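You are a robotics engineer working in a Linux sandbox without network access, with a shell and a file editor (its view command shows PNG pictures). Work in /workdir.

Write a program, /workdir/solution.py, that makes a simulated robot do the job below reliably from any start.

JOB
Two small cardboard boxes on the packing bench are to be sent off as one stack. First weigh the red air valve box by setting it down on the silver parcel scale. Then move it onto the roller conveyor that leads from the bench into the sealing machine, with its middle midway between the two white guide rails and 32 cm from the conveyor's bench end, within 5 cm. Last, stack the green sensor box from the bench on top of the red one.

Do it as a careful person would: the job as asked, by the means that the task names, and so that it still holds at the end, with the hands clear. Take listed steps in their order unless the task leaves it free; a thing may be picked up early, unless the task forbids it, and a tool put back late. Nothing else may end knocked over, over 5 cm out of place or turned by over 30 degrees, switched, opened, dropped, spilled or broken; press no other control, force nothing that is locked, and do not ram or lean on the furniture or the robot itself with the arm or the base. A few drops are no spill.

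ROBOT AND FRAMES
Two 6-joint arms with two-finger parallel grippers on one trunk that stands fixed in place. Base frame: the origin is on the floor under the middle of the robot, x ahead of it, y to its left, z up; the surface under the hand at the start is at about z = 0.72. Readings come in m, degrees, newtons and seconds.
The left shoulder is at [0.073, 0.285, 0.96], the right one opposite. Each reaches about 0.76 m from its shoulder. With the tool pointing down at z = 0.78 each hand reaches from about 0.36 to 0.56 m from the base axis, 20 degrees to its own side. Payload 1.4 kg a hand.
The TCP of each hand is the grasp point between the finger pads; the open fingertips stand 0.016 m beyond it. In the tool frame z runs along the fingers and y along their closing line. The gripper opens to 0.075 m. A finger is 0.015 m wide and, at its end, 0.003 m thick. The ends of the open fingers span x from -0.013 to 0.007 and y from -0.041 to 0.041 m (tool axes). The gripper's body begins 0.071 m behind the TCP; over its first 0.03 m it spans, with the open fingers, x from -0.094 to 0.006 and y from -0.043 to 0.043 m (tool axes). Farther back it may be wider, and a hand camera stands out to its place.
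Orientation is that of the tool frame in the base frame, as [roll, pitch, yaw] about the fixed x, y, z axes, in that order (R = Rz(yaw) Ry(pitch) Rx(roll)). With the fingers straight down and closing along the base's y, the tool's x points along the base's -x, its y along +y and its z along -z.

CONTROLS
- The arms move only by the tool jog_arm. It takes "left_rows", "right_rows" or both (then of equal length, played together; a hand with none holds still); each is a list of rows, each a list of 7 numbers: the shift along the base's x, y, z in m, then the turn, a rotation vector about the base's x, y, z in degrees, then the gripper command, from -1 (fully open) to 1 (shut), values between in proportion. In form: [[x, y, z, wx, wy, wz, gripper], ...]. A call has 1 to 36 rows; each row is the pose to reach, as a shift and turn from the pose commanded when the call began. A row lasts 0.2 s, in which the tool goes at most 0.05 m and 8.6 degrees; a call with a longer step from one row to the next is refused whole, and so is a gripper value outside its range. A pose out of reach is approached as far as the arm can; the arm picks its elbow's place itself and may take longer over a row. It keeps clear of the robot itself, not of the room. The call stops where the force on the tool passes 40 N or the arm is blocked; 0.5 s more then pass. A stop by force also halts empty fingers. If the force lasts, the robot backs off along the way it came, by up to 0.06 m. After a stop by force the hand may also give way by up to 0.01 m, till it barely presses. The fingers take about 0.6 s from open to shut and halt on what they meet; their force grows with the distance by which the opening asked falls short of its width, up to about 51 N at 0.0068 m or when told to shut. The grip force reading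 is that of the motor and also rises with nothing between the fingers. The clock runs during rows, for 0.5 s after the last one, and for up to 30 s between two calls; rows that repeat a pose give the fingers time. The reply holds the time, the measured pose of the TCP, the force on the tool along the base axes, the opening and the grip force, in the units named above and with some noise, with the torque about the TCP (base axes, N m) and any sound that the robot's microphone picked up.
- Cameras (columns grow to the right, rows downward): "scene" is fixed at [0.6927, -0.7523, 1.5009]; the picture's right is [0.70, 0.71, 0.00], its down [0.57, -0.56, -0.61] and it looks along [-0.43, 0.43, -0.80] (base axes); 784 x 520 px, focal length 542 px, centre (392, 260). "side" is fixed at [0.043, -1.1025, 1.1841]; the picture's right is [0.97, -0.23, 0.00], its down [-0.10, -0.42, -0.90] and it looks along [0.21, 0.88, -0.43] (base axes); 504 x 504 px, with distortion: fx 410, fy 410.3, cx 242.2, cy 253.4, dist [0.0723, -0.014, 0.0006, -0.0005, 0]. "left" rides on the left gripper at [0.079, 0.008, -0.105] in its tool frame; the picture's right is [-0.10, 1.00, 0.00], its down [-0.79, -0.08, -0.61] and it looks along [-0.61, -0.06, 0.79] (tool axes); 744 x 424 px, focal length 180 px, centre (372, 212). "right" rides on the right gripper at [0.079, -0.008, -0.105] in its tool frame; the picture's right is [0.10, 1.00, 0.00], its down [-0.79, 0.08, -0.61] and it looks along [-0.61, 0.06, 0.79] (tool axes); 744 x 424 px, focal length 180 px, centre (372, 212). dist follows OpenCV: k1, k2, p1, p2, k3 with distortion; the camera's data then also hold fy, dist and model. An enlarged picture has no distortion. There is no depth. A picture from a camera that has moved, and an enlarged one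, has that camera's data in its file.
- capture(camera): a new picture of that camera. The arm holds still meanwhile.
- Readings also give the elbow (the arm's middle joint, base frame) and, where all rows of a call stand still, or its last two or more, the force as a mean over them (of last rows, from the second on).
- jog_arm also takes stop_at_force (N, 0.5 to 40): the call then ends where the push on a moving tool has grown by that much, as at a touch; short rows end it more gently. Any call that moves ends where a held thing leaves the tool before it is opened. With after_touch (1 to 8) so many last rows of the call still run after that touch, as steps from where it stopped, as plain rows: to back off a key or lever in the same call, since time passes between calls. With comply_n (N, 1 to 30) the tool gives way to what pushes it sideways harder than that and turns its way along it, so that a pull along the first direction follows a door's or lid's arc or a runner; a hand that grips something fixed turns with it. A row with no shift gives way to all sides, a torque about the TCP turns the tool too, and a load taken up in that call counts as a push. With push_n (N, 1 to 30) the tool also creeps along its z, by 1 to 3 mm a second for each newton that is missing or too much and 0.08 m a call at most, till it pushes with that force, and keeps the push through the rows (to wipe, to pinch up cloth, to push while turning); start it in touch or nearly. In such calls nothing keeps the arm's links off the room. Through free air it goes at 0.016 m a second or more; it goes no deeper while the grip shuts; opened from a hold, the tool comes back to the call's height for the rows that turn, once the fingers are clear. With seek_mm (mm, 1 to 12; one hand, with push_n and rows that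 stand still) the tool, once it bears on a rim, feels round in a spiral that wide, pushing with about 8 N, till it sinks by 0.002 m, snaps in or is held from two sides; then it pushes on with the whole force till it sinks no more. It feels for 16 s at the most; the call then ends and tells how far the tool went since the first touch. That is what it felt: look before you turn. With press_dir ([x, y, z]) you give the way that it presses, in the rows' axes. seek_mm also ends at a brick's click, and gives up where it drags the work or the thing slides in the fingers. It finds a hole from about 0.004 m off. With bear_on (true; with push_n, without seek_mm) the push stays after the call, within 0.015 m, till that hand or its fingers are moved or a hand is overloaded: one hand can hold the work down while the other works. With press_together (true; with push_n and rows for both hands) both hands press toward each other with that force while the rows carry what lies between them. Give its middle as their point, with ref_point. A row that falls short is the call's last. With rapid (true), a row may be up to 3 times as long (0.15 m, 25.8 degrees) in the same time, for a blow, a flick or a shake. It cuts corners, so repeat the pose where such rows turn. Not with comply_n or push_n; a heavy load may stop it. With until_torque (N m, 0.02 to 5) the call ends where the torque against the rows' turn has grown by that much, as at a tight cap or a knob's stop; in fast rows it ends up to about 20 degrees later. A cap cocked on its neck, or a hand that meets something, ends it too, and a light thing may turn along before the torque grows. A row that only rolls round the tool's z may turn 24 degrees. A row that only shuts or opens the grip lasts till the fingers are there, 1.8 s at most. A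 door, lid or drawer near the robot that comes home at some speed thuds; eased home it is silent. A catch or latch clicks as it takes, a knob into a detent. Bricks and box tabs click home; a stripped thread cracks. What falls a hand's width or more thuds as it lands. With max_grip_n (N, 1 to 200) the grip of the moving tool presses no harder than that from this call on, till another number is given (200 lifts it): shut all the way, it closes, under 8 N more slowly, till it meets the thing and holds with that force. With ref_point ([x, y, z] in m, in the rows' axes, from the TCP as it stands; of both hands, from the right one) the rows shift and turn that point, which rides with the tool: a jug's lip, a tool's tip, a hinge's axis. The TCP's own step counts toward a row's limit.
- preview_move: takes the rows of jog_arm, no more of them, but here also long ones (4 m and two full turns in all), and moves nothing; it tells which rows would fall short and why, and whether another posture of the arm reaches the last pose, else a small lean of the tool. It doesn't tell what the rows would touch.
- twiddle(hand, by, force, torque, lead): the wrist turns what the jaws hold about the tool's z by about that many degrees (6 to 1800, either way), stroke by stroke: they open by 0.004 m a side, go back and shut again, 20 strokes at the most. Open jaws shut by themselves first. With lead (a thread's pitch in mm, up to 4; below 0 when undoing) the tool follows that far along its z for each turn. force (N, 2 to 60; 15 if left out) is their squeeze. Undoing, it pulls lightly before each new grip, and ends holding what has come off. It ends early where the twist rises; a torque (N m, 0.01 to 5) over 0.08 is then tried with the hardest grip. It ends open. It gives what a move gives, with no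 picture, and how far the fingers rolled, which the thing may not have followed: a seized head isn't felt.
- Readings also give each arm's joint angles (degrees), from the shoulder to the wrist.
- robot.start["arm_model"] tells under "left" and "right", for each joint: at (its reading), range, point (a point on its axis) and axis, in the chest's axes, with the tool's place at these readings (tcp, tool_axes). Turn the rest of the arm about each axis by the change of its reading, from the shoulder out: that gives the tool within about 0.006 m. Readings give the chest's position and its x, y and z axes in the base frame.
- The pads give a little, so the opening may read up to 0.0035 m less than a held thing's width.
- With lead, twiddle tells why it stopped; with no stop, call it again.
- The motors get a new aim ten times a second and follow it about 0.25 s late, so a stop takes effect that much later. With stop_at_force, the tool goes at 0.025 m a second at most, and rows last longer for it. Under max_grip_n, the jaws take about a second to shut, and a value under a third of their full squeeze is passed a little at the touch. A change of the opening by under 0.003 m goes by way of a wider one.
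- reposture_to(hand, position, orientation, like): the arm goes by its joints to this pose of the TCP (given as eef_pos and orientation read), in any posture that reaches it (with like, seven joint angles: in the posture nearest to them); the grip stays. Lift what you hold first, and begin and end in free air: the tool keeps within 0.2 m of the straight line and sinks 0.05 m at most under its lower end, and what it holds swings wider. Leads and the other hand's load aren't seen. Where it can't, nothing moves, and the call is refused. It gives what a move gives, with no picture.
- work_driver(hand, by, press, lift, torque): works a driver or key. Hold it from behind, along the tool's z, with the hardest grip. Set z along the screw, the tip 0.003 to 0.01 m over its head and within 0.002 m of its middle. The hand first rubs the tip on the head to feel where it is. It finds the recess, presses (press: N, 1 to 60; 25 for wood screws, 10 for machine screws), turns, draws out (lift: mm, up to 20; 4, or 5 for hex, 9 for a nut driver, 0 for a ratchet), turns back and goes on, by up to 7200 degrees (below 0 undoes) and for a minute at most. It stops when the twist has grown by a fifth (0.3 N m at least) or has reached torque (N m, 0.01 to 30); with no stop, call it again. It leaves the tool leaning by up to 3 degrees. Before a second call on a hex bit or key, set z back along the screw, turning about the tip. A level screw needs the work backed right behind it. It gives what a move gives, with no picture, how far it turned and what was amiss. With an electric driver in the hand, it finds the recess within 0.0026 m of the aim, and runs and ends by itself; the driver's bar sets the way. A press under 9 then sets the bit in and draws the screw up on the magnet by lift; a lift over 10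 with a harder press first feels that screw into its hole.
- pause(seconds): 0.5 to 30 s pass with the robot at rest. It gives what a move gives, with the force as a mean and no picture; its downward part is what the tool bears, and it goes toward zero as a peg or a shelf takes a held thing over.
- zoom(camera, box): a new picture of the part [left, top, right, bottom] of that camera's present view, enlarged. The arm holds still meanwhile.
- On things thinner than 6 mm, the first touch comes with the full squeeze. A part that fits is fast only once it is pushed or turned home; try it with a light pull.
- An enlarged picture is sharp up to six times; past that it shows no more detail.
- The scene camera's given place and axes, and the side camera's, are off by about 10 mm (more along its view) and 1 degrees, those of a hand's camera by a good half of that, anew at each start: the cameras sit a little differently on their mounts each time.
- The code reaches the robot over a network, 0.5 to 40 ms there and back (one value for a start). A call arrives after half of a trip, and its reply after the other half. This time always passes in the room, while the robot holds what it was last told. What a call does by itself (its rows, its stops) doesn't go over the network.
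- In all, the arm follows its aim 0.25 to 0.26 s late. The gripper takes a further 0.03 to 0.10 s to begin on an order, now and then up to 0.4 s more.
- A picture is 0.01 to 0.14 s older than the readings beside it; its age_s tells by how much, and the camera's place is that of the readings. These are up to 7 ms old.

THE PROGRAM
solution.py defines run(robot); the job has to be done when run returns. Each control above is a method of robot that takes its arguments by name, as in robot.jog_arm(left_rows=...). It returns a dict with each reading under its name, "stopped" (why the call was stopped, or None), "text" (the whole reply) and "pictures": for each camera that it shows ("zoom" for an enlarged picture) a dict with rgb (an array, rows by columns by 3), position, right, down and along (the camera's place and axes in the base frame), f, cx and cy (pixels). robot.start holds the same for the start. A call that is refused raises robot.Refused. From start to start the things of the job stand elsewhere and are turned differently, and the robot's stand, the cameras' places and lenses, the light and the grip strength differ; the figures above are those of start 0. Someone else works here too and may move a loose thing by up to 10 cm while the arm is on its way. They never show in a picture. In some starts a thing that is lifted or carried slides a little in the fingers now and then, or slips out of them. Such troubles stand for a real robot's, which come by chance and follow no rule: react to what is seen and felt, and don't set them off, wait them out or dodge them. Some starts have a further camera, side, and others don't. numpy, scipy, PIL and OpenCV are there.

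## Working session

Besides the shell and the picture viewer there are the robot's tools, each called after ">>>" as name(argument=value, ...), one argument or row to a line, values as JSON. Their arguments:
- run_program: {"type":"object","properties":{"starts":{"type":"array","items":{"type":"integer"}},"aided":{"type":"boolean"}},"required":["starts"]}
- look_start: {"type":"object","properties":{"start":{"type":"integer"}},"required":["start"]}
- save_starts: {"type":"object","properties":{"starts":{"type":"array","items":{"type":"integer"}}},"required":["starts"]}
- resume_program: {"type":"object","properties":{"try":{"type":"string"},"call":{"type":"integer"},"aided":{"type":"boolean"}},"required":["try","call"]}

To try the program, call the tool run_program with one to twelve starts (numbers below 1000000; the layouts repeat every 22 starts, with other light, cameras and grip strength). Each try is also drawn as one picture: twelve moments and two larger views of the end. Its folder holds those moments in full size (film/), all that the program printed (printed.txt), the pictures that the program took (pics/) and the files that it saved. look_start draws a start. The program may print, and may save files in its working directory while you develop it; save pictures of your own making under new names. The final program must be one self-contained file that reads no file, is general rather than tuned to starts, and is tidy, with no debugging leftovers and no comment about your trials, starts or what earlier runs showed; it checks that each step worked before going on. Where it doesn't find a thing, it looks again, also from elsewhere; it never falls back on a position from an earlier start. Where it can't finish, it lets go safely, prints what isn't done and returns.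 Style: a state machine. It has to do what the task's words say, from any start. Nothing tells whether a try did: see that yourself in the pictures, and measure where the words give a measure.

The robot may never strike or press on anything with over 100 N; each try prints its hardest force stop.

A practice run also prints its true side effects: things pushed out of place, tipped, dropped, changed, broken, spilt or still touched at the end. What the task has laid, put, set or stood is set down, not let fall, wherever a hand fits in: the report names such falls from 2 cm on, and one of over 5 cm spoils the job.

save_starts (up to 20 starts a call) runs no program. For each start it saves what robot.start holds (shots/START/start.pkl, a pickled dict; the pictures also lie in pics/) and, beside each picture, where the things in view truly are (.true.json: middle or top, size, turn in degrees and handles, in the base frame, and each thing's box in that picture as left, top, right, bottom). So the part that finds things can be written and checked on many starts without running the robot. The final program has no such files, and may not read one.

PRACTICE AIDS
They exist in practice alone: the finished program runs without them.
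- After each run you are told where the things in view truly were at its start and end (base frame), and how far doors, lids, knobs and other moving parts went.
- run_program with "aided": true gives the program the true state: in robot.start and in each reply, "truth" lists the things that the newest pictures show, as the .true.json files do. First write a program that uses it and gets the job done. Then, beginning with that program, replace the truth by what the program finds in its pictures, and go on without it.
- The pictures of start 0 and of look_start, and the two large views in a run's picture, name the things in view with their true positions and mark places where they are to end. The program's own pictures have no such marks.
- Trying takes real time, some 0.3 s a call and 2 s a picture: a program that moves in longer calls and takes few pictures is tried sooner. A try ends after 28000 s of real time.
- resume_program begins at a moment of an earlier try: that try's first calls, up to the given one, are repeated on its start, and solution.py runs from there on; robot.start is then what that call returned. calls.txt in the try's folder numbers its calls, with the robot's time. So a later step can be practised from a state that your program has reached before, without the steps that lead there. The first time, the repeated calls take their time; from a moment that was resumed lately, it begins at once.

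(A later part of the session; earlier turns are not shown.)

```bash
cd /workdir && cat src/h_arm.py src/j_world.py
```

```text
class Blocked(Exception):
    """A move ended before its last pose."""


class Arm:
    """One arm with its gripper and its camera.

    The hand hangs a little off its readings.  Its tilt and its sag are learnt from things at rest
    in its pictures, and the poses that this class takes and gives are corrected for them.
    """

    def __init__(self, robot, hand, parking_heading):
        self.robot, self.hand, start = robot, hand, robot.start
        waist, shoulder = start["arm_model"][hand]["point"][:2]
        self.linkage = Linkage(np.add(start["chest position"], [waist[0], waist[1], shoulder[2]]))
        self.parking = self.stretched(parking_heading, 0.22, 0.99)
        self.read(start)
        self.first_joints, self.grip = list(start[hand + "_joint angles"]), -1.0
        self.tilt, self.knows_tilt, self.sag = np.zeros(3), False, 0.0
        self.mount = self.reading.inverse() @ View(start["pictures"][hand]).camera
        self.fingers = Sighting(HOME, 0.0)
        self.missed = []        # poses that the hand has failed to get to
        self.pressed = 0.0      # how far the last lowering was aimed beyond where it ended

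    def read(self, reply):
        angles = Rotation.from_euler("xyz", reply[self.hand + "_orientation"], degrees=True)
        self.reading = Pose(reply[self.hand + "_eef_pos"], angles.as_matrix())
        self.opening = reply[self.hand + "_opening"]
        self.upward_force = reply[self.hand + "_wrist_force"][2]
        return reply["stopped"]

    def stretched(self, direction, length, z, pitch=0):
        """The pose with the hand that far from the shoulder, its fingers pitched outward."""
        place = self.linkage.base * [1, 1, 0] + turn(Z * direction) @ [length, 0, z]
        return Pose(place, turn(Z * direction) @ turn(-Y * pitch) @ DOWN)

    def facing(self, place):
        return turn(np.multiply.outer(heading(place - self.linkage.base), Z))

    @property
    def pose(self):
        return self.as_true(self.reading)

    @property
    def is_parked(self):
        return self.pose.is_near(self.parking, 0.03, 15)

    def as_true(self, pose):
        return Pose(pose.p - self.sag * Z, turn(self.facing(pose.p) @ self.tilt) @ pose.R)

    def as_read(self, pose):
        return Pose(pose.p + self.sag * Z, turn(-self.facing(pose.p) @ self.tilt) @ pose.R)

    def spare(self, pose):
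        return self.linkage.spare(self.as_read(pose))

    def within_reach(self, pose, spare=0.006):
        return self.as_true(self.linkage.within_reach(self.as_read(pose), spare))

    def way_cost(self, poses):
        """A small cost that grows with the turn of the joints on the way to each pose."""
        turns = self.linkage.solve(poses)[0] - self.linkage.solve(self.reading)[0]
        return np.minimum(np.abs(turns).max(axis=-1), 100) / 300

    def sweep(self, start, end):
        path = self.linkage.sweep(self.as_read(start), self.as_read(end))
        return [self.as_true(pose) for pose in path]

    def learn(self, seen, view, height=None):
        """Learns from a thing that should lie level, at a height; returns its pose set right."""
        correction, pivot = levelling(seen), self.pose.p
        if np.linalg.norm(rotvec(correction)) > (4.5 if self.knows_tilt else 9):
            return seen
        self.tilt, self.knows_tilt = self.tilt + self.facing(pivot).T @ rotvec(correction), True
        seen = seen.turned(correction, pivot)
        excess = 0.0 if height is None else seen.p[2] - height
        excess *= abs(self.sag + excess) < 0.014
        self.sag += excess
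        view.camera = view.camera.turned(correction, pivot).shifted(-excess * Z)
        return seen.shifted(-excess * Z)

    def look(self):
        view = View(self.robot.capture(camera=self.hand)["pictures"][self.hand])
        self.reading = view.camera @ self.mount.inverse()
        if self.fingers.quality < 0.95 and self.opening > FULLY_OPEN - 0.002:
            view.camera = self.mount
            self.fingers = best_of([self.fingers, fit_fingers(view, self.opening)])
        view.camera = self.pose @ self.fingers.pose.inverse() @ self.mount
        view.doubt = 0.01, 4
        hide_hand(view, self.pose, self.opening)
        return view

    def jog(self, poses, **options):
        here = self.reading
        rows = [[*map(float, pose.p - here.p), *map(float, rotvec(pose.R @ here.R.T)), self.grip]
                for pose in poses]
        return self.read(self.robot.jog_arm(**{self.hand + "_rows": rows}, **options))

    def follow(self, path, step=0.03, within=0.015):
        """Moves through poses by a step for each row, and makes up for the lag of the soft joints."""
        poses = spaced([self.reading] + [self.as_read(pose) for pose in path], step, 200 * step)
        batches = [poses[i:i + 26] for i in range(0, len(poses), 26)]
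        for count, batch in enumerate(batches + [poses[-1:]] * 3):
            if count >= len(batches) and self.reading.is_near(poses[-1], within, 1 + 250 * within):
                return
            stopped = self.jog(spaced([self.reading, batch[0]], 0.045, 8) + batch[1:])
            if stopped:
                raise Blocked(stopped)
            if not self.reading.is_near(batch[-1], 0.03 if self.upward_force > 10 else 0.07, 15):
                break
        if not self.reading.is_near(poses[-1], within + 0.012, 8):
            self.missed.append(path[-1])
            raise Blocked("the arm fell short")

    def lower(self, pose):
        """Creeps down to a pose, until it is reached or the hand bears on something."""
        free, self.pressed = self.upward_force, 0.0
        for _ in range(4):
            poses = spaced([self.reading, self.as_read(pose)], 0.004, 1)[:36]
            stopped = self.jog(poses, stop_at_force=GUARD_FORCE)
            self.pressed = 0.0 if stopped else self.pressed + self.reading.p[2] - poses[-1].p[2]
            left = self.pose.p[2] - pose.p[2]       # the joints' friction alone may stop a call
            if left < (0.01 if stopped else 0.005) or self.upward_force > free + 8:
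                return

    def release(self):
        """Opens the lowered hand, after easing off so that it does not spring down."""
        if self.pressed > 0.004:
            self.jog([self.reading.shifted(min(self.pressed - 0.002, 0.04) * Z)] * 2)
        self.set_grip(-1)

    def unwind(self):
        """Goes to the parking pose by the joints, out of a posture that straight moves cannot leave."""
        angles = Rotation.from_matrix(self.parking.R).as_euler("xyz", degrees=True)
        self.read(self.robot.reposture_to(hand=self.hand, position=self.parking.p.tolist(),
                                          orientation=angles.tolist(), like=self.first_joints))

    def set_grip(self, grip, **options):
        self.grip = float(grip)
        self.jog([self.reading] * 3, **options)

    def wait(self, seconds):
        self.read(self.robot.pause(seconds=seconds))


def spaced(path, length, angle):
    """Evenly spaced poses along a path, at most that length and that angle apart."""
    legs = [(b.p - a.p, rotvec(b.R @ a.R.T)) for a, b in zip(path, path[1:])]
    ends = np.cumsum([0] + [max(np.linalg.norm(shift) / length, np.linalg.norm(spin) / angle, 1e-6)
                            for shift, spin in legs])
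    poses = []
    for at in np.linspace(0, ends[-1], int(np.ceil(ends[-1])) + 1)[1:]:
        i = min(np.searchsorted(ends, at), len(legs)) - 1
        share = (at - ends[i]) / (ends[i + 1] - ends[i])
        poses.append(Pose(path[i].p + share * legs[i][0], turn(share * legs[i][1]) @ path[i].R))
    return poses


# --------------------------------------------------------------------------- what is known so far

STOPOVER_COST = 2.0
GAP_AT_GOAL = ROLLERS[4] - ROLLER_PITCH / 2     # a box lies best across a gap between rollers


class World:
    """Where the things were last seen, and what follows from that."""

    def __init__(self):
        self.poses = dict.fromkeys((RED, GREEN, "scale", "conveyor"))
        self.clear_places = []      # places on the bench where a box has stood
        self.weighed = False
        self.delivered = None       # where the red box was found to lie right on the conveyor

    @property
    def goal(self):
        return self.poses["conveyor"].apply(GOAL)

    def block(self, box):
        frame, half = box.resting(self.poses[box])
        return Block(Pose.level(*frame.p, frame.yaw), half[:2], frame.p[2] + half[2])

    def supports(self, box):
        """The things that a box can lie on."""
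        blocks = [self.block(RED)] if box is not RED and self.poses[RED] is not None else []
        if self.poses["scale"] is not None:
            blocks.append(Block(self.poses["scale"], SCALE_HALF, SCALE_Z))
        return blocks

    def obstacles(self, box=None):
        """What the hand has to keep clear of while it deals with a box."""
        blocks = [CROSSBEAM] + self.supports(box)
        if box is not GREEN and self.poses[GREEN] is not None:
            blocks.append(self.block(GREEN))
        if self.poses["conveyor"] is not None:
            blocks += [Block(self.poses["conveyor"] @ Pose.level(-0.285, side * 0.205, 0, 0),
                             (0.27, 0.03), ROLLER_Z + RAIL_HIGH) for side in (-1, 1)]
        return blocks

    def is_over_bench(self, place):
        conveyor = self.poses["conveyor"]
        return conveyor is None or conveyor.inverse().apply(place)[0] > 0

    def floor(self, box, place):
        """The height of what a box would rest on at a place."""
        below = [block.top for block in self.supports(box) if block.clearance(place * [1, 1, 0]) < 0]
        return max(below, default=BENCH_Z if self.is_over_bench(place) else ROLLER_Z)

    def settled(self, thing, pose):
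        """A pose laid level, at the height that the thing has when it rests there."""
        R = levelling(pose) @ pose.R
        if isinstance(thing, Box):
            return Pose([*pose.p[:2], self.floor(thing, pose.p) + thing.height(R) / 2], R)
        return Pose([*pose.p[:2], SCALE_Z if thing == "scale" else ROLLER_Z], R)

    def note_clear_place(self, box):
        pose = self.poses[box]
        is_new = all(flat_distance(pose.p, place) > 0.06 for place in self.clear_places)
        if is_new and self.floor(box, pose.p) == BENCH_Z:
            self.clear_places.append(pose.p)

    def rests_on(self, box, centre, within):
        pose = self.poses[box]
        return (pose.lean < 8 and flat_distance(pose.p, centre) < within
                and abs(pose.p[2] - box.half[2] - centre[2]) < 0.013)

    def red_on_scale(self):
        return self.rests_on(RED, self.poses["scale"].apply(PAN), 0.035)

    def red_on_goal(self):
        return any(self.rests_on(RED, place, 0.035) for place in (self.goal, self.delivered)
                   if place is not None)

    def green_on_red(self, within=0.016):
        return self.rests_on(GREEN, self.poses[RED].apply(RED.half[2] * Z), within)

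    def steps_left(self):
        known = {thing for thing, pose in self.poses.items() if pose is not None}
        delivered = {RED, "conveyor"} <= known and self.red_on_goal()
        stacked = delivered and GREEN in known and self.green_on_red()
        steps = {"weighing the red box": self.weighed, "setting it on the conveyor": delivered,
                 "stacking the green box on it": stacked}
        return [step for step, done in steps.items() if not done]

    def on_scale(self):
        pan = self.poses["scale"].apply(PAN) + RED.half[2] * Z
        shifts = [np.zeros(3)] + [0.015 * turn(Z * angle) @ X for angle in range(0, 360, 60)]
        return Options.of((Pose.level(*(pan + shift), yaw), 40 * np.linalg.norm(shift))
                          for shift in shifts for yaw in range(0, 180, 15))

    def on_conveyor(self):
        conveyor = self.poses["conveyor"]
        middle = Pose.level(*conveyor.p[:2], ROLLER_Z + RED.half[2], conveyor.yaw)
        return Options.of((middle @ Pose.level(GAP_AT_GOAL, y, 0, yaw), 45 * abs(y) + abs(yaw) / 50)
                          for y in np.linspace(-0.025, 0.025, 11) for yaw in range(-30, 31, 10))

    def on_red(self):
        red = self.poses[RED]
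        middle = Pose.level(*(red.p + (RED.half[2] + GREEN.half[2]) * Z), red.yaw)
        return Options.of((middle @ Pose.level(0, y, 0, yaw), 200 * abs(y) + abs(yaw) / 12)
                          for y in (-0.005, 0, 0.005) for yaw in range(-30, 31, 10))

    def is_free(self, box, places, room=0.012):
        """At which of these poses a box is on the bench with room around it."""
        inside = self.poses["conveyor"].inverse().apply(places.apply(box.corners))[..., 0].min(axis=-1)
        return (inside > room - 0.002) & (clearance(places, outline(box), self.obstacles(box)) > room)

    def on_bench(self, box, rest):
        """Free places on the bench for a box that is turned like that, and then about the vertical."""
        steps = [step for step in itertools.product(np.linspace(-0.05, 0.05, 5), repeat=2)
                 if np.abs(step).sum() < 0.06]
        z = BENCH_Z + box.height(rest) / 2
        turns = turn(np.outer(range(0, 180 if rest is UPRIGHT else 360, 15), Z)) @ rest
        spots = Options.of((Pose([*(place[:2] + step), z], R), 4 * np.abs(step).sum())
                           for place in self.clear_places for step in steps for R in turns)
        free = self.is_free(box, spots.poses, 0.012 if rest is UPRIGHT else 0.035)
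        return Options(spots.poses[free], spots.costs[free])

    def tipping(self, arms, box, rest):
        """Poses just over the bench from which a fallen box tips toward upright when it is let go."""
        if abs(rest[2, 0]) > 0.5:
            slant = turn(Y * 30)
        else:
            slant = turn(X * (40 if rest[2, 2] > -0.5 else 118))
        spots = self.on_bench(box, slant)
        far = np.maximum(shoulder_distance(arms, spots.poses.p) - 0.5, 0)
        return Options(spots.poses.shifted(0.008 * Z), spots.costs + STOPOVER_COST + 15 * far)

    def shifts(self, arms, box, targets):
        """The free ways to slide a box, and what it costs to go on from where they end."""
        pose, obstacles = self.poses[box], self.obstacles(box)
        directions = box.resting(pose)[0].yaw + np.add.outer((0, 90, 180, 270), (-20, 0, 20)).ravel()
        shifts = np.array([length * turn(Z * direction) @ X
                           for direction in directions for length in (0.03, 0.06, 0.1, 0.14)])
        poses = Pose.stack([pose] * len(shifts))
        room = [clearance(poses.shifted(share * shifts), outline(box), obstacles)
                for share in (0, 0.3, 0.6, 1)]
        free = np.min(room, axis=0) > np.minimum(room[0], 0.012) - 0.002
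        places = poses.shifted(shifts)
        if self.is_over_bench(pose.p):
            free &= self.is_free(box, places)
        onward = onward_costs(arms, box, pose.R, places, targets, obstacles)
        farther = shoulder_distance(arms, places.p) - shoulder_distance(arms, pose.p)
        costs = STOPOVER_COST + np.minimum(onward, 8) + 5 * farther
        return shifts[free], costs[free] + 4 * np.linalg.norm(shifts[free], axis=1)

    def with_stopovers(self, arms, box, rest, targets):
        """The targets, and places on the bench from which a new grip leads on to them."""
        spots = self.on_bench(box, rest)
        onward = onward_costs(arms, box, rest, spots.poses, targets, self.obstacles(box))
        spots.costs += STOPOVER_COST * (1 if rest is UPRIGHT else 2) + np.minimum(onward, 20)
        return targets + spots

    def targets(self, arms, box, destination):
        """Places for a box at its destination or on the way there."""
        if destination == "scale":
            targets, obstacles = self.on_scale(), self.obstacles(box)
            onward = onward_costs(arms, box, UPRIGHT, targets.poses, self.on_conveyor(), obstacles)
            targets.costs += np.minimum(onward, onward.min(initial=1) + STOPOVER_COST) / 2
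        elif destination == "conveyor":
            targets = self.on_conveyor()
        else:
            targets = self.on_red() if destination is RED else self.on_bench(box, UPRIGHT)
        targets = self.with_stopovers(arms, box, UPRIGHT, targets)
        rest = self.settled(box, self.poses[box]).R
        if rest[2, 2] < 0.5:
            targets = self.with_stopovers(arms, box, rest, targets + self.tipping(arms, box, rest))
        return targets
```

```bash
cd /workdir && cat src/i_planning.py src/c_box.py
```

```text
# ------------------------------------------------------------------------------------ planning

@dataclass
class Block:
    """An obstacle: a rectangle, and all that lies under it."""
    frame: Pose
    half: tuple
    top: float
    headroom: float = 0.005

    def clearance(self, points):
        """How far to its side each point is; infinite for those that pass over it."""
        beyond = np.abs((points - self.frame.p) @ self.frame.R[:, :2]) - self.half
        aside = np.linalg.norm(np.maximum(beyond, 0), axis=-1) + np.minimum(beyond.max(axis=-1), 0)
        return np.where(points[..., 2] > self.top + self.headroom, np.inf, aside)


# The part of the robot that carries its arms.
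CROSSBEAM = Block(Pose.level(0.041, 0, 0, 0), (0.123, 0.437), 0.857, 0.015)


def wire(corners, spacing=0.02):
    """Points along a line through corners."""
    corners = np.array(corners, float)
    return np.concatenate([np.linspace(a, b, 2 + int(np.linalg.norm(b - a) / spacing))[1:]
                           for a, b in zip(corners, corners[1:])])


def hand_outline(opening):
    """Points along the edges of the fingers, the gripper's body and the camera, in the tool's frame."""
    y = opening / 2
    half = wire([[-0.094, 0, -0.06], [-0.09, y + 0.009, -0.047], [-0.03, y + 0.008, -0.018],
                 [-0.011, y + 0.004, 0.016], [0.006, y + 0.004, 0.016], [0.006, y + 0.013, -0.025],
                 [0.006, y + 0.026, -0.055], [0.006, 0.046, -0.066], [0.006, 0.045, -0.1],
                 [0.095, 0.022, -0.105], [0.095, 0.022, -0.14], [-0.044, 0.04, -0.166],
                 [-0.094, 0.043, -0.1], [-0.094, 0.046, -0.066]], 0.025)
    return np.vstack([half, half * [1, -1, 1]])


HAND, SHUT_HAND = hand_outline(FULLY_OPEN), hand_outline(0)


def outline(box):
    """Points around the bottom and the top of a box."""
    return wire(box.corners[[0, 2, 6, 4, 0, 1, 3, 7, 5, 1]], 0.025)


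def clearance(poses, points, obstacles):
    """The least distance from the obstacles of points that ride with each of the poses."""
    placed = poses.apply(points)
    return np.min([block.clearance(placed).min(axis=-1) for block in obstacles], axis=0)


def raised(tool, height):
    """The pose from which the fingers slide down on a box, between upright and along themselves."""
    way = Z - tool.R[..., 2] * [0.6, 0.6, 0]
    way = way - tool.R[..., 1] * np.sum(way * tool.R[..., 1], axis=-1, keepdims=True)
    return tool.shifted(height * way / way[..., 2:])


@dataclass
class Options:
    """Poses to choose from, and what each costs."""
    poses: Pose
    costs: np.ndarray

    @staticmethod
    def of(pairs):
        poses, costs = zip(*pairs)
        return Options(Pose.stack(poses), np.array(costs, float))

    def __add__(self, other):
        return Options(Pose(np.concatenate([self.poses.p, other.poses.p]),
                            np.concatenate([self.poses.R, other.poses.R])),
                       np.concatenate([self.costs, other.costs]))

    def both_ways(self):
        return self + Options(self.poses @ HALF_TURN, self.costs)


def grasps(half, roll):
    """Tool poses across a box's width, in a frame that rests as the box does."""
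    if half[2] > half[0]:       # it stands on end
        depth, ways = 0.04, itertools.product((-50, -40, -35, 0, 30), (0.3, 0, -0.3), [0])
    else:
        deep = itertools.product((*range(-20, 51, 10), 55), (0.3, 0, -0.2, -0.4, -0.7), [0])
        shallow = itertools.product((0, 20, 40), (0.3, 0, -0.4), [0.015])
        depth, ways = 0.026, [*deep, *shallow]
    options = []
    for pitch, offset, higher in ways:
        R = turn(X * roll) @ turn(-Y * pitch) @ DOWN
        z = max(0.009 - half[2] - (HAND @ R[2]).min(), half[2] - depth) + higher
        cost = (abs(pitch - 2) / 80 + max(pitch - 45, 0) / 12 + abs(offset) + 3 * offset ** 2
                + abs(roll) / 12 + 100 * higher)
        options.append((Pose([offset * half[0], 0, z], R), cost))
    return Options.of(options)


def holds(box, R, roll=0):
    """Tool poses in a box's frame for gripping it, from any side, where it rests turned by R."""
    frame, half = box.resting(Pose(np.zeros(3), R))
    sides = []
    for yaw in (0, 90, 180, 270):
        across = np.abs(turn(Z * yaw)) @ half
        if 2 * across[1] < FULLY_OPEN:
            options = grasps(across, roll)
            side = Pose(np.zeros(3), R.T @ frame.R @ turn(Z * yaw))
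            sides.append(Options(side @ options.poses, options.costs))
    return sum(sides[1:], sides[0])


def shoulder_distance(arms, places):
    return np.min([np.linalg.norm(places - arm.linkage.base, axis=-1) for arm in arms], axis=0)


def effort(arm, tools, obstacles, hand=HAND):
    """The cost of bringing the hand down to tool poses; infinite where that cannot be done."""
    lowest = tools.p[..., 2] + (tools.R[..., 2, :] @ hand.T).min(axis=-1)
    costs = np.where(lowest > BENCH_Z - 0.002, 300 * np.maximum(BENCH_Z + 0.006 - lowest, 0), np.inf)
    free = np.isfinite(costs)
    spare = np.minimum(arm.spare(tools[free]), arm.spare(raised(tools[free], 0.05)) + 0.003)
    costs[free] += np.where(spare > 0.006, 30 * np.maximum(0.03 - spare, 0), np.inf)
    free = np.isfinite(costs)
    room = clearance(tools[free], hand, obstacles)
    costs[free] += np.where(room > -0.002, 150 * np.maximum(0.016 - room, 0), np.inf)
    for pose in arm.missed:
        is_alike = np.sum(tools.R * pose.R, axis=(-2, -1)) > 1 + 2 * np.cos(np.radians(15))
        costs += is_alike & (np.linalg.norm(tools.p - pose.p, axis=-1) < 0.12)
    return costs


def placing_costs(arm, tools_on_box, targets, obstacles):
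    """For each target and each hold, the cost of setting the box down there."""
    tools = targets.poses[:, None] @ tools_on_box[None]
    costs = np.full(tools.p.shape[:2], np.inf)
    from_above = tools.R[..., 2, 2] < -0.45
    costs[from_above] = effort(arm, tools[from_above], obstacles)
    return costs + targets.costs[:, None]


def least_placing_costs(arm, tools_on_box, targets, obstacles):
    return placing_costs(arm, tools_on_box, targets.both_ways(), obstacles).min(axis=0, initial=np.inf)


def onward_costs(arms, box, rest, places, targets, obstacles):
    """For places where a box rests on the same face, the least cost of one move to a target."""
    options, best = holds(box, rest), np.inf
    for arm in arms:
        costs = options.costs + least_placing_costs(arm, options.poses, targets, obstacles)
        useful = np.isfinite(costs)
        picking = effort(arm, places[:, None] @ options.poses[useful][None], obstacles)
        best = np.minimum(best, (picking + costs[useful]).min(axis=1, initial=np.inf))
    return best


@dataclass
class Pick:
    cost: float
    arm: Arm
    hold: Pose      # the tool's pose in the box's frame


def plan_pick(arms, box, pose, targets, obstacles):
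    """The best way to pick a box up so that it can be set down on one of the targets."""
    picks = []
    for arm in arms:
        placing = least_placing_costs(arm, holds(box, pose.R).poses, targets, obstacles)
        for roll in range(-10, 11, 5):
            options = holds(box, pose.R, roll)
            tools = pose @ options.poses
            costs = effort(arm, tools, obstacles) + options.costs + placing + arm.way_cost(tools)
            picks.append(Pick(costs.min(), arm, options.poses[costs.argmin()]))
    return min(picks, key=lambda pick: pick.cost)


def hooks(edge, outward):
    """Poses in which the shut fingers reach down over a point on a box's top edge."""
    ways = itertools.product(range(-40, 41, 20), (0, 20, 35, 45, 50, 55, 60, 65), (0, -90, 90),
                             (0.018, 0.012, 0.006))
    yaw, pitch, spin, beyond = np.array(list(ways)).T[..., None]
    R = turn((heading(outward) + yaw) * Z) @ turn(-pitch * Y) @ DOWN @ turn(spin * Z)
    slant = np.radians(pitch + 13 * (spin != 0))      # the fingers' backs taper
    depth = np.minimum(beyond / np.cos(np.radians(yaw)) / np.tan(slant + 1e-3), 0.018)
    tips = edge + (beyond + 0.003) * outward - (depth - 0.003) * Z
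    costs = np.abs(yaw) / 80 + np.abs(pitch - 30) / 50 + np.abs(spin) / 120 + 120 * (0.018 - beyond)
    return Options(Pose(tips - 0.015 * R[..., 2], R), costs[:, 0])


@dataclass
class Drag:
    cost: float
    arm: Arm
    hook: Pose      # the tool's pose, with its place taken from the box's middle
    shift: np.ndarray


def plan_drag(arms, box, pose, shifts, costs, obstacles):
    """The best way to hook a box by its far side and to draw it along by one of the shifts."""
    (frame, half), drags = box.resting(pose), [Drag(np.inf, None, None, None)]
    for shift, cost in sorted(zip(shifts, costs), key=lambda option: option[1]):
        if cost > min(drag.cost for drag in drags):
            break
        back = -frame.R.T @ unit(shift)
        side = np.argmax(np.abs(back[:2]))
        edge = frame.apply(back * half[side] / abs(back[side]) + half[2] * Z)
        options = hooks(edge, frame.R[:, side] * np.sign(back[side]))
        tools = options.poses
        free = tools.apply(SHUT_HAND)[..., 2].min(axis=1) > frame.p[2] - half[2] + 0.006
        for share in (0, 0.5):
            free &= clearance(tools.shifted(share * shift), SHUT_HAND, obstacles) > 0.005
        for arm in arms:
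            spare = arm.spare(tools)
            totals = cost + options.costs + effort(arm, tools.shifted(shift), obstacles, SHUT_HAND)
            totals += np.where(free & (spare > 0.002), 60 * np.maximum(0.02 - spare, 0), np.inf)
            totals += 1.0 * arm.is_parked
            drags.append(Drag(totals.min(), arm, tools[totals.argmin()].shifted(-pose.p), shift))
    return min(drags, key=lambda drag: drag.cost)


# --------------------------------------------------------------------------------------- boxes

WHITE, COLOUR = 1, 2
UPRIGHT = np.eye(3)
FALLEN = [turn(spin) for spin in (X * 90, X * -90, X * 180, Y * 90, Y * -90)]
WEDGED = [turn(axis * angle) @ rest     # with an edge down between two rollers
          for axis, rest in ((X, UPRIGHT), (Y, UPRIGHT), (Y, FALLEN[0]))
          for angle in range(45, 360, 90)]


class Box:
    """A white box with a coloured bottom, coloured ends, and a band along its top and each side."""

    def __init__(self, name, size, channel, top_band):
        self.name, self.size, self.channel = name, np.array(size), channel
        a, b, c = self.half = self.size / 2
        self.corners = np.array(list(itertools.product((-a, a), (-b, b), (-c, c))))
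        band, side = top_band * b, 0.3 * c
        self.patches = [
            (COLOUR, Z, rectangle([0, b - band, c], a * X, band * Y)),
            (WHITE, Z, rectangle([0, -band, c], a * X, (b - band) * Y)),
            (COLOUR, -Z, rectangle([0, 0, -c], a * X, b * Y))]
        for s in (-1, 1):
            self.patches += [
                (COLOUR, s * X, rectangle([s * a, 0, 0], b * Y, c * Z)),
                (COLOUR, s * Y, rectangle([0, s * b, c - side], a * X, side * Z)),
                (WHITE, s * Y, rectangle([0, s * b, -side], a * X, (c - side) * Z))]

    def height(self, R):
        return float(np.abs(R[2]) @ self.size)

    def resting(self, pose):
        """The box's frame with z up and x along the longer level side, and its half sizes there."""
        up = np.argmax(np.abs(pose.R[2]))
        x, z = pose.R[:, 1 if up == 0 else 0], pose.R[:, up] * np.sign(pose.R[2, up])
        frame = Pose(pose.p, np.array([x, np.cross(z, x), z]).T)
        return frame, np.abs(frame.R.T @ pose.R) @ self.half

    def chroma(self, view):
        """How strongly each pixel has the box's colour, and how much it takes to be sure of that."""
        r, g, b = cv2.split(cv2.GaussianBlur(view.rgb, (0, 0), 0.6))
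        if self.channel == "red":
            return np.maximum(r - g - np.abs(g - b), 0), np.minimum(0.17 * (r + g) + 4, 45)
        return np.maximum(np.minimum(g - r, 1.6 * (g - b)), 0), np.minimum(0.11 * (r + g) + 4, 19)

    def facing(self, view, pose, least=0.0):
        """The patches that are turned toward the camera, by at least that cosine."""
        eye = pose.inverse().apply(view.camera.p)
        return [patch for patch in self.patches if patch[1] @ unit(eye - patch[2].mean(axis=0)) > least]

    def draw(self, view, pose, shape, corner=(0, 0), scale=1.0):
        """The labels WHITE and COLOUR in a window of the picture."""
        labels = np.zeros(shape, np.uint8)
        for label, _, corners in sorted(self.facing(view, pose), key=lambda patch: patch[0]):
            pixels = (view.project(pose.apply(corners)) - corner + 0.5) * scale - 0.5
            cv2.fillConvexPoly(labels, (np.clip(pixels, -2e4, 2e4) * 16).astype(np.int32), label,
                               shift=4)
        return labels


class BoxFinder:
    """Finds the pose of one box in one view; on a mirror, its foot merges with its image."""

    def __init__(self, box, view, on_mirror=False):
        self.box, self.view, self.on_mirror = box, view, on_mirror
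        self.hidden, self.turn_doubt = view.hidden, 2 if on_mirror else np.inf
        self.chroma, sure = box.chroma(view)
        self.mask, self.tinted = (      # white lettering pales a band or cuts holes in it
            ndimage.binary_fill_holes(ndimage.binary_closing(self.chroma > least, np.ones((3, 3))))
            & ~self.hidden for least in (sure, 0.3 * sure))
        self.evened = 25 * np.minimum(self.chroma / sure, 1.5)      # without shading or lettering
        self.evened[ndimage.binary_erosion(self.mask, iterations=2)] = 25 * 1.5

    def overlap(self, pose):
        pixels = self.view.project(pose.apply(self.box.corners))
        pad = 0.15 * np.ptp(pixels, axis=0).max()
        low = np.clip(pixels.min(axis=0) - pad, 0, self.view.size).astype(int)
        high = np.clip(pixels.max(axis=0) + pad, 0, self.view.size).astype(int)
        if min(high - low) < 4:
            return 0.0
        step = max(1, int(max(high - low) / 120))
        window = np.s_[low[1]:high[1]:step, low[0]:high[0]:step]
        seen = self.mask[window]
        frame = seen.shape, low - (step - 1) / 2, 1 / step
        labels = self.box.draw(self.view, pose, *frame)
        if self.on_mirror:
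            image = self.box.draw(self.view, pose.shifted(-self.box.height(pose.R) * Z), *frame)
            seen = seen & ((labels > 0) | (image == 0))
        drawn = (labels == COLOUR) & ~self.hidden[window]
        common = np.count_nonzero(drawn & self.tinted[window])
        return min(common, 3 * np.count_nonzero(drawn & seen)) / max(np.count_nonzero(drawn | seen), 1)

    def measure(self, pose, reach):
        view = self.view
        labels = self.box.draw(view, pose, self.mask.shape)
        for label, _, corners in self.box.facing(view, pose, 0.08):
            points, outward = outline_points(view, pose, corners, 4)
            keep = view.shows(pose.apply(points), 4)
            if self.on_mirror and label == COLOUR:
                keep &= points[:, 2] > 0.001 - self.box.half[2]
            points, outward = points[keep], outward[keep]
            pixels = view.project(pose.apply(points))
            u, v = np.rint(pixels + 2 * outward).astype(int).T
            keep = (labels[v, u] < label) & ~self.hidden[v, u]
            if not keep.any():
                continue
            points, outward, pixels = points[keep], outward[keep], pixels[keep]
            if label == COLOUR:
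                image = self.chroma if reach <= 4 else self.evened
                offsets, drop = find_edges(image, pixels, outward, reach)
                weights = np.clip((drop - 3) / 12, 0, 1)
            else:
                offsets, drop = find_edges(view.grey, pixels, outward, min(reach, 4), "step")
                weights = np.clip((drop - 2) / 12, 0, 1) * (0.5 if reach <= 4 else 0.11)
            yield points, outward, offsets, weights

    def refine(self, guess, prior=None):
        prior = prior or resting_prior(guess, *self.view.doubt, self.turn_doubt)
        extent = np.ptp(self.view.project(guess.apply(self.box.corners)), axis=0).max()
        reaches = [max(share * extent, 3) for share in (0.12, 0.08, 0.05, 0.03, 0.02)] + [3]
        pose, agreement = fit_edges(self.view, guess, self.measure, reaches, prior)
        if flat_distance(pose.p, guess.p) > self.box.size[0]:
            return Sighting(guess, 0.0)
        return Sighting(pose, self.overlap(pose) * agreement)

    def propped(self, sighting):
        """The sighting with its tilt set free, if that fits better: the box may lean on something."""
        free = sighting
        for _ in range(2 if 0.2 < sighting.quality < 0.93 else 0):
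            free = self.refine(free.pose, resting_prior(free.pose, 0.02, 12, self.turn_doubt))
        return free if free.quality > sighting.quality + 0.04 else sighting

    def blobs(self, z, near, within):
        """Pixel centres of the groups of coloured spots that may belong to the box."""
        count, _, stats, centres = cv2.connectedComponentsWithStats(self.mask.astype(np.uint8))
        spots = []
        for i in range(1, count):
            place = self.view.on_plane(centres[i], z)
            if place is not None and flat_distance(place, near) < within:
                area = stats[i, cv2.CC_STAT_AREA] * (self.view.depth(place) / self.view.f) ** 2
                if 1e-4 < area < 0.08:
                    spots.append((stats[i, cv2.CC_STAT_AREA], centres[i], place))
        groups = []
        for area, centre, place in sorted(spots, key=lambda spot: -spot[0]):
            for group in groups:
                if flat_distance(place, group[0][2]) < 0.7 * self.box.size[0]:
                    group.append((area, centre, place))
                    break
            else:
                groups.append([(area, centre, place)])
        return [np.average([s[1] for s in g], 0, [s[0] for s in g]) for g in groups[:5]]

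    def guesses(self, pixel, floor, rest):
        """The best poses, by overlap, of a box that rests on a floor and shows at a pixel."""
        view, z = self.view, floor + self.box.height(rest) / 2
        first = view.on_plane(pixel, z)
        scale = min(1.0, 36 * view.depth(first) / (view.f * self.box.size[0]))
        corner = pixel - 56 / scale
        shrink = np.array([[scale, 0, 0], [0, scale, 0]])
        shrink[:, 2] = (0.5 - corner) * scale - 0.5
        seen, visible = (cv2.warpAffine(cv2.blur(image.astype(np.float32), (int(1 / scale),) * 2),
                                        shrink, (112, 112)) for image in (self.mask, ~self.hidden))
        ranked = []
        for yaw in range(0, 360, 10):
            pose, score = Pose(first, turn(Z * yaw) @ rest), 0.0
            for slack in (20, 8):
                drawn = self.box.draw(view, pose, seen.shape, corner, scale) == COLOUR
                drawn = drawn[slack:-slack, slack:-slack].astype(np.float32)
                common = cv2.matchTemplate(seen, drawn, cv2.TM_CCORR)
                either = cv2.matchTemplate(visible, drawn, cv2.TM_CCORR) + seen.sum() - common
                _, score, _, shift = cv2.minMaxLoc(common / np.maximum(either, 1))
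                place = view.on_plane(view.project(pose.p) + (np.array(shift) - slack) / scale, z)
                pose = pose if place is None else Pose(place, pose.R)
            ranked.append((score, pose))
        peaks = [r for i, r in enumerate(ranked)
                 if r[0] >= max(ranked[i - 1][0], ranked[(i + 1) % len(ranked)][0], 0.15)]
        return [pose for _, pose in sorted(peaks, key=lambda r: -r[0])[:4]]

    def search(self, floor, near, within, rests=(UPRIGHT,)):
        """The best sighting of the box at rest near a place."""
        return best_of(self.refine(guess)
                       for pixel in self.blobs(floor + self.box.half[2], near, within) for rest in rests
                       if self.view.on_plane(pixel, floor + self.box.height(rest) / 2) is not None
                       for guess in self.guesses(pixel, floor, rest))

    def in_hand(self, tool, expected):
        """The best sighting of the box between the pads, where it may have slid or swung."""
        def between_pads(pose):
            held = tool.inverse() @ pose
            return np.array([held.p[1] / 0.002, *np.degrees(held.R @ across)[[0, 2]] / 1.5,
                             *(pose.p - expected.p) / 0.02])

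        across = np.rint(expected.R.T @ tool.R[:, 1])
        sighting = self.refine(expected, between_pads)
        if sighting.quality > 0.7:
            return sighting
        slid = [expected.turned(turn(tool.R[:, 1] * angle), tool.p).shifted(tool.R @ [x, 0, z])
                for angle in range(-45, 46, 15) for x in np.arange(-0.03, 0.031, 0.01)
                for z in np.arange(-0.01, 0.031, 0.01)]
        likely = sorted(slid, key=self.overlap)[-6:]
        return best_of([sighting] + [self.refine(pose, between_pads) for pose in likely])


RED = Box("red box", (0.13, 0.06, 0.05), "red", 0.41)
GREEN = Box("green box", (0.09, 0.055, 0.04), "green", 0.43)
```

```bash
cd /workdir && cat dev/debug.py dev/mksab.py dev/brief.sh dev/t_g1.py dev/t_f2.py dev/t_1112.py; ls; ls tries 2>/dev/null | tail -5
```

```text
# ---- development only
import pickle, time
import warnings; warnings.simplefilter("ignore")
np.set_printoptions(precision=1, suppress=True, linewidth=200)
class Spy:
    def __init__(self, robot): self.r=robot; self.start=robot.start; self.Refused=robot.Refused; self.n=0; self.truth={}; self.note(robot.start); self.log=[]
    def note(self, reply):
        T=reply.get('truth') or []
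        for t in (T['things'] if isinstance(T,dict) else T):
            if t['name']=='parts pack': self.truth[RED if max(t['size'])>0.11 else GREEN]=(np.array(t['centre']),t['yaw'],t['tilt'])
            if t['name']=='parcel scale pan': self.truth['scale']=(np.array(t['top']),t['yaw']-90,0)
            if t['name']=='infeed conveyor': self.truth['conveyor']=(np.array(t['top']),t['yaw']-90,0)
        self.last=reply
    def __getattr__(self, name):
        def call(**kw):
            r=getattr(self.r,name)(**kw); self.n+=1; self.note(r)
            if name=='jog_arm':
                h='left' if 'left_rows' in kw else 'right'
                D(f"    #{self.n} jog {h[0]} {len(kw[h+'_rows'])} p",np.array(r[h+'_eef_pos'])*1000,'F',np.array(r[h+'_wrist_force']),'o',round(r[h+'_opening']*1000,1),r[h+'_grip_force'],r['stopped'] or '',[k[:30]+':'+str(v)[:80] for k,v in r.items() if k not in self.start and k!='truth' and 'mean force' not in k and 'allow a turn' not in k] or '')
            return r
        return call
LINES=[]
def D(*a): LINES.append(' '.join(map(str,a)))
def run(robot):
    spy=Spy(robot); job=Job(spy); views=[]
    def report(thing):
        P=job.world.poses.get(thing)
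        if P is None: return 'none'
        p=P.apply({'scale':PAN,'conveyor':GOAL}.get(thing,np.zeros(3))); t=spy.truth.get(thing)
        return f"{name_of(thing)[:5]} {p*1000} y{P.yaw:.0f} l{P.lean:.0f}"+(f"u{np.round(P.R[2],1)}" if P.lean>40 else "")+(f" err{(p-t[0])*1000} {wrap(P.yaw-t[1],180):.1f} tl{t[2]}" if t else '')
    def wrapm(cls,name,after):
        f=getattr(cls,name)
        def g(self,*a,**k):
            r=f(self,*a,**k); after(self,a,r); return r
        g.__name__=name; setattr(cls,name,g)
    wrapm(Arm,'look',lambda s,a,v:(views.append(dict(n=spy.n,rgb=v.rgb.clip(0,255).astype(np.uint8),cam=(v.camera.p,v.camera.R),tool=(s.pose.p,s.pose.R),f=v.f,truth={name_of(k):t for k,t in spy.truth.items()},opening=s.opening)),D(f"    #{spy.n} look {len(views)-1} {s.hand[0]} fq{s.fingers.quality:.2f}")))
    Q=[]
    wrapm(BoxFinder,'refine',lambda s,a,r:Q.append(r.quality))
    wrapm(Job,'sight',lambda s,a,r:(D('   sight',r,report(a[0]),'q',np.array([Q[0],max(Q)])*100 if Q else '','tilt',s.arm.tilt,'sag',round(s.arm.sag*1000,1)),Q.clear()))
    wrapm(Job,'sight_held',lambda s,a,r:(D('   held',s.held.p*1000,rotvec(s.held.R@(DOWN if s.held.R[0,0]<0 else DOWN@HALF_TURN.R).T),'q',np.array([Q[0],max(Q)])*100),Q.clear()))
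    wrapm(Job,'find',lambda s,a,r:(D('   find',name_of(a[0]),a[1],round(r.quality,2)),Q.clear()))
    for fn in ('refine_conveyor','refine_scale'):
        def g(*a,f=globals()[fn],**k):
            r=f(*a,**k); Q.append(r.quality); return r
        globals()[fn]=g
    def rc(*a,f=globals()['refine_conveyor'],**k):
        r=f(*a,**k)
        if not k: D('   conv q',round(r.quality,2),r.pose.apply(GOAL)*1000,round(r.pose.yaw,1))
        return r
    globals()['refine_conveyor']=rc
    wrapm(Job,'find_near',lambda s,a,r:r.pose is not None and D('   near',name_of(a[0])[:5],round(r.quality,2),r.pose.p*1000))
    wrapm(Job,'confirm',lambda s,a,r:(a[0]!='bench' and D('   confirm',r,round(Q[-1],2),report(a[0])),Q.clear()))
    wrapm(Job,'pick_target',lambda s,a,r:r[0] is not None and D('   target',r[0].p*1000,round(r[0].yaw),name_of(r[1])))
    for name in STATES:
        if hasattr(Job,name): wrapm(Job,name,lambda s,a,r,name=name:D(f"{name} -> {getattr(r,'__name__',r)}",*([report(t) for t in s.world.poses] if name in('search','look_again','check_conveyor','finish') else []),f"hold {s.hold.p*1000} {Rotation.from_matrix(s.hold.R@DOWN.T).as_euler('ZXY',degrees=True)}" if getattr(r,'__name__',r)=='grasp' else f"drag {s.drag.cost:.1f} {s.drag.shift*1000} {s.drag.hook.p*1000} {Rotation.from_matrix(s.drag.hook.R@DOWN.T).as_euler('ZYZ',degrees=True)}" if getattr(r,'__name__',r)=='draw_nearer' else ''))
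    sabotage(job,spy)
    try: job.run()
    finally:
        open('debug.txt','w').write('\n'.join(LINES)+'\n'); pickle.dump(views,open('views.pkl','wb'))
STATES='search look_again check_conveyor choose approach grasp carry set_down check_placing check_delivery draw_nearer regrip recover finish give_up'.split()
def sabotage(job,spy):
    if RED not in spy.truth: return
    c=spy.truth[RED][0]; todo=next((list(v) for k,v in SAB.items() if flat_distance(k,c)<0.003),[])
    for t in [t for t in todo if t[0]=='conv']:
        todo.remove(t); fc=Job.check_conveyor
        def check_conveyor(s,t=t):
            first=not s.conveyor_checked; r=fc(s)
            if first and s.conveyor_checked:
                P=s.world.poses['conveyor']; s.world.poses['conveyor']=P.shifted(P.R@[*t[3],0]); D('SABOTAGE',t)
            return r
        Job.check_conveyor=check_conveyor
    f=Job.carry
    def carry(s):
        for t in todo:
            if s.box.name.startswith(t[0]) and name_of(s.destination).startswith(t[1]):
                todo.remove(t); arm,w=s.arm,s.world; P=arm.pose@s.held; how,arg=t[2],t[3]
                if how in('side','end'):
                    want=heading(P.p-arm.linkage.base)+(0 if how=='side' else 90); spot=arg[1:3] or P.p[:2]
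                    opts=[Pose.level(*spot,P.p[2]+0.02,want+k) for k in (0,180)]
                    P=max(opts,key=lambda t:arm.spare(t@s.held.inverse())); s.travel(P@s.held.inverse())
                    axis=P.R[:,0] if how=='side' else P.R[:,1]
                    opts=[]
                    for sg in (1,-1):
                        Q=P.turned(turn(axis*sg*arg[0]),P.p); Q=Q.shifted((w.floor(s.box,Q.p)+0.012-Q.apply(s.box.corners)[:,2].min())*Z)
                        tool=Q@s.held.inverse(); tool=tool.shifted(max(0.73-tool.apply(HAND)[:,2].min(),0)*Z); opts.append(tool)
                    tool=max(opts,key=lambda t:arm.spare(t)); arm.follow([tool.shifted(0.03*Z),tool],0.02)
                else:
                    F=w.poses[{'scale':'scale','conv':'conveyor','red':RED}[how]]
                    z={'scale':0.74,'conv':0.76,'red':0.77}[how]+0.025+s.box.half[2]
                    opts=[Pose.level(*F.apply([arg[0],arg[1],0])[:2],z,F.yaw+arg[2]+k)@s.held.inverse() for k in (0,180)]
                    s.travel(max(opts,key=lambda t:arm.spare(t)-arm.way_cost(t)/10))
                arm.set_grip(-1); arm.follow([arm.within_reach(arm.pose.shifted(-0.07*arm.pose.R[:,2]+0.01*Z))]); arm.follow([arm.within_reach(arm.pose.shifted(0.08*Z))]); arm.set_grip(1); D('SABOTAGE',t)
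                raise Blocked('test drop')
        return f(s)
    carry.__name__='carry'; Job.carry=carry
    g=Job.choose; T=World.targets; S={'rests':None}
    RESTS={'end':[turn(Y*90)],'lie':[turn(X*62)],'head':[turn(X*62),turn(X*140)]}
    def choose(s):
        nxt=g(s)
        for t in todo:
            if t[1]=='any' and s.box.name.startswith(t[0]) and S['rests'] is None:
                todo.remove(t); S['rests']=list(RESTS[t[2]])
        if S['rests']:
            up=s.world.poses[s.box].R[2]; P=Pose(X,S['rests'][0]); want=(levelling(P)@P.R)[2]
            if (abs(up@want)>0.9 if abs(want[2])<0.5 else up@want>0.9): S['rests'].pop(0)
            if not S['rests']:
                S['rests']=None; D('SABOTAGE done'); s.park(s.arm); s.world.poses[s.box]=None; return s.search
            s.destination='bench'
        return nxt
    def targets(w,arms,box,dest):
        if not S['rests']: return T(w,arms,box,dest)
        R=S['rests'][0]; spots=w.on_bench(box,R); spots=Options(spots.poses.shifted(0.008*Z*(abs(R[2,0])<0.5)),spots.costs+15*np.maximum(shoulder_distance(arms,spots.poses.p)-0.5,0))
        return w.with_stopovers(arms,box,UPRIGHT,spots) if w.poses[box].lean<20 else spots
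    choose.__name__='choose'; Job.choose=choose; World.targets=targets
# usage: python dev/mksab.py layout:box:dest:how[:arg] ...   (writes dev/sab.py: test drops for the debug build)
import sys; sys.path.insert(0,'dev')
from common import truth
T={}
for a in sys.argv[1:]:
    s,box,dest,how,*arg=a.split(':'); c=truth(int(s))['red']['centre']
    T.setdefault((round(c[0],3),round(c[1],3)),[]).append((box,dest,how,[float(x) for x in arg]))
open('dev/sab.py','w').write(f'SAB={T!r}\n')
# brief view of a run's log
grep -v "^    #.* look\|^choose\|^carry\|^set_down ->\|^check_placing\|^grasp ->" runs/$1/debug.txt | awk '!/^    #.* jog/ || /stopped|reach/' | sed 's/ tl0//; s/  */ /g' | cut -c1-${2:-150}
from cdata import *
np.set_printoptions(precision=1)
num=lambda s:np.array([float(x) for x in re.findall(r'-?\d+\.?\d*',s)])
rows=[];weak=[];ns=0
for d in sorted(glob.glob('runs/0[23]*_start*/debug.txt')):
    run=d.split('/')[1]
    if int(run[:3])<21: continue
    L=open(d).read().split('\n'); V=pickle.load(open(f'runs/{run}/views.pkl','rb'))
    for i,l in enumerate(L):
        m=re.match(r'\s+sight True (red|green).* l(\d+).* q \[(.*?)\]',l)
        if m:
            ns+=1; q=num(m[3])
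            if q[1]<70: weak.append((run,m[1],int(m[2]),q,next(x for x in L[i:] if '->' in x)[:28]))
        if l.startswith('approach -> grasp'):
            j=i+1; seq=[]
            while '->' not in L[j] and not re.match(r'\s+held',L[j]) and j<len(L)-1: seq.append(L[j]); j+=1
            looks=[k for k,s in enumerate(seq) if ' look ' in s]
            if not looks: continue
            k=looks[0]; vi=int(re.search(r'look (\d+)',seq[k])[1]); s=next((x for x in seq[k:] if 'sight True' in x),None)
            if s is None: continue
            p=num(re.search(r'\[(.*?)\]',s)[1]); tp,tR=V[vi]['tool']; off=tR.T@(p-tp*1000)
            jogs=[x for x in seq[k+1:(looks[1] if len(looks)>1 else len(seq))] if 'jog' in x]
            if not jogs: continue
            P=[num(re.search(r'p \[(.*?)\]',x)[1]) for x in jogs]; F=[num(re.search(r'F \[(.*?)\]',x)[1])[2] for x in jogs]
            f0=num(re.search(r'F \[(.*?)\]',[x for x in seq[:k] if 'jog' in x][-1])[1])[2]
            ok=len(looks)>1
            rows.append((run,s.split()[2][:3],off[1],ok,len(jogs),np.linalg.norm(P[0]-P[-1]),F[0]-f0,max(F)-f0,L[j][:30],[round(x[2]) for x in P]))
print(ns,'sights, weak',len(weak))
for w in weak: print(*w)
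a=np.array([abs(r[2]) for r in rows]); print(len(rows),'offset pct',np.percentile(a,[50,75,90,97,100]))
print('first-call lag',np.percentile([r[5] for r in rows if r[3]],[50,90,99,100]),'force rise',np.percentile([r[6] for r in rows if r[3]],[1,50,90,99,100]))
for r in rows:
    if not r[3] or abs(r[2])>7 or r[5]>9: print(r[0],r[1],round(r[2],1),*r[3:5],*np.round(r[5:8],1),r[8].strip(),r[9])
from t_f1 import *
REF=pickle.load(open('dev/fitref.pkl','rb'))
class Var(BoxFinder):
    def __init__(s,box,view,mirror,mode):
        super().__init__(box,view,mirror); s.mode=mode; s.raw=s.chroma; _,sure=box.chroma(view)
        inner=ndimage.binary_erosion(s.mask,iterations=2)
        if mode[0]=='sat': s.coarse=np.maximum(np.minimum(s.raw,mode[1]*sure),inner*mode[1]*sure).astype(np.float32)
        if mode[0]=='rel': s.coarse=(25*np.maximum(np.minimum(s.raw/sure,mode[1]),inner*mode[1])).astype(np.float32)
        if mode[0]=='rel0': s.coarse=(25*np.minimum(s.raw/sure,mode[1])).astype(np.float32)
    def measure(s,pose,reach):
        s.chroma=s.coarse if s.mode[0]!='old' and reach>s.mode[2] else s.raw
        return super().measure(pose,reach)
def work(a):
    i,modes=a; cv2.setNumThreads(1); c,v,box,T=make(i); P=Pose(*REF[i][:2]); out=[]
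    for mode in modes:
        F=Var(box,v,abs(c[3][2]-0.765)<0.002,mode); rng=np.random.default_rng(1000+i); o=[]
        for _ in range(6 if c[6]=='carry' else 3):
            s=F.propped(F.refine(perturbed(P,T,rng))); o.append((np.linalg.norm(s.pose.p-P.p)*1000,np.linalg.norm(rotvec(s.pose.R@P.R.T)),s.quality))
        out.append(o)
    return np.array(out)
if __name__=='__main__':
    modes=eval(sys.argv[1]); R=Pool(2).map(work,[(i,modes) for i in range(len(CASES))]); pickle.dump((modes,R),open('dev/fitres.pkl','wb'))
    for kind in (True,False):
        A=np.concatenate([r for r,c,f in zip(R,CASES,REF) if (c[0][6]=='carry')==kind and f[2]>0.7],axis=1)
        for m,a in zip(modes,A):
            bad=(a[:,0]>5)|(a[:,1]>4)
            print('lookout' if kind else 'other',m,len(a),'bad',bad.sum(),'bad&q>.45',(bad&(a[:,2]>.45)).sum(),'bad&q>.7',(bad&(a[:,2]>.7)).sum(),'q<.7',(a[:,2]<.7).sum(),'median err',np.median(a[:,:2],0).round(2))
    for r,c,f in zip(R,CASES,REF):
        if c[0][6]=='carry' and f[2]<=0.7: print(c[0][:2],round(f[2],2),r[:,:,2].max(1).round(2))
from cdata import *
d='runs/035_start1112/pics/'
st=pickle.load(open('shots/1112/start.pkl','rb'))
print(st['arm_model']['right']['range'])
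class R:
    start=st
    def capture(s,camera):
        p=json.load(open(s.png[:-4]+'.json')); p['rgb']=np.array(Image.open(s.png).convert('RGB')); return {'pictures':{camera:p}}
r=R(); arm=Arm(r,'right',0); np.set_printoptions(precision=1)
def look(i,opening=0.075):
    r.png=d+f'{i:03d}_right.png'; arm.opening=opening; return arm.look()
for i in (6,9,12): look(i)
print('fingers',arm.fingers.quality,arm.fingers.pose.p*1000,rotvec(arm.fingers.pose.R))
for i,box,op in [(74,RED,.075),(120,GREEN,.075),(127,RED,.054),(139,GREEN,.075),(142,RED,.075),(150,GREEN,.075),(157,RED,.054)]+[(i,GREEN if i not in(174,176,178) else RED,.075) for i in (171,174,176,178,186,190,192,195,199,208,210,225,228,232,237,247,253,257,274,277,279,283)]:
    v=look(i,op); near=np.array([0.13,-0.6,0.72]) if box is RED else np.array([0.5,-0.22,0.72])
    if op<0.07: v.hide((arm.pose@Pose([0,0,0.005],DOWN)).apply(GREEN.corners))
    F=BoxFinder(box,v); s=best_of([F.search(0.722,near,0.12),F.search(0.722,near,0.12,FALLEN)] if i>=225 else [F.search(0.722,near,0.12)])
    P=arm.learn(s.pose,v,(0.72 if box is RED else 0.722)+box.height(levelling(s.pose)@s.pose.R)/2)
    print(i,box.name[:3],P.p*1000,round(P.yaw),round(P.lean),f'q{s.quality:.2f} tilt',arm.tilt,'sag',round(arm.sag*1000,1),'tool',arm.pose.p*1000,'in tool',(arm.pose.inverse()@P).p*1000,'J',arm.linkage.solve(arm.reading)[0].round())
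job=Job(r); job.arm=arm; W=job.world; W.poses.update({'conveyor':truth(1112),'scale':Pose.level(0.58,-0.482,0.74,0)})
ims=[]
for i in (127,157):
    arm.tilt=np.array([-0.2,0.8,0]); arm.sag=0.001; W.poses[RED]=Pose.level(0.115,-0.618,0.745,-1); job.box=GREEN; job.held=Pose([-0.002,0,0.002],DOWN@HALF_TURN.R); W.poses[GREEN]=Pose.level(.5,-.2,.742,0)
    v=look(i,0.054); job.sight_held(v); F=job.finder(RED,v,0.72); s=F.refine(W.poses[RED]); print(i,'held',job.held.p*1000,'refine',s.pose.p*1000,s.pose.lean,s.quality,'overlap',F.overlap(W.poses[RED]))
    print('  sight',job.sight(RED,v),W.poses[RED].p*1000,W.poses[RED].lean,arm.tilt,arm.sag)
    ims.append(crop(v,RED,W.poses[RED],F,400))
cv2.imwrite('dev/s1.png',np.vstack(ims))
dev
pics
runs
shots
solution.py
src
src_v1
src_v2
src_v3
src_v3pre
src_v4
src_v5
start0
```

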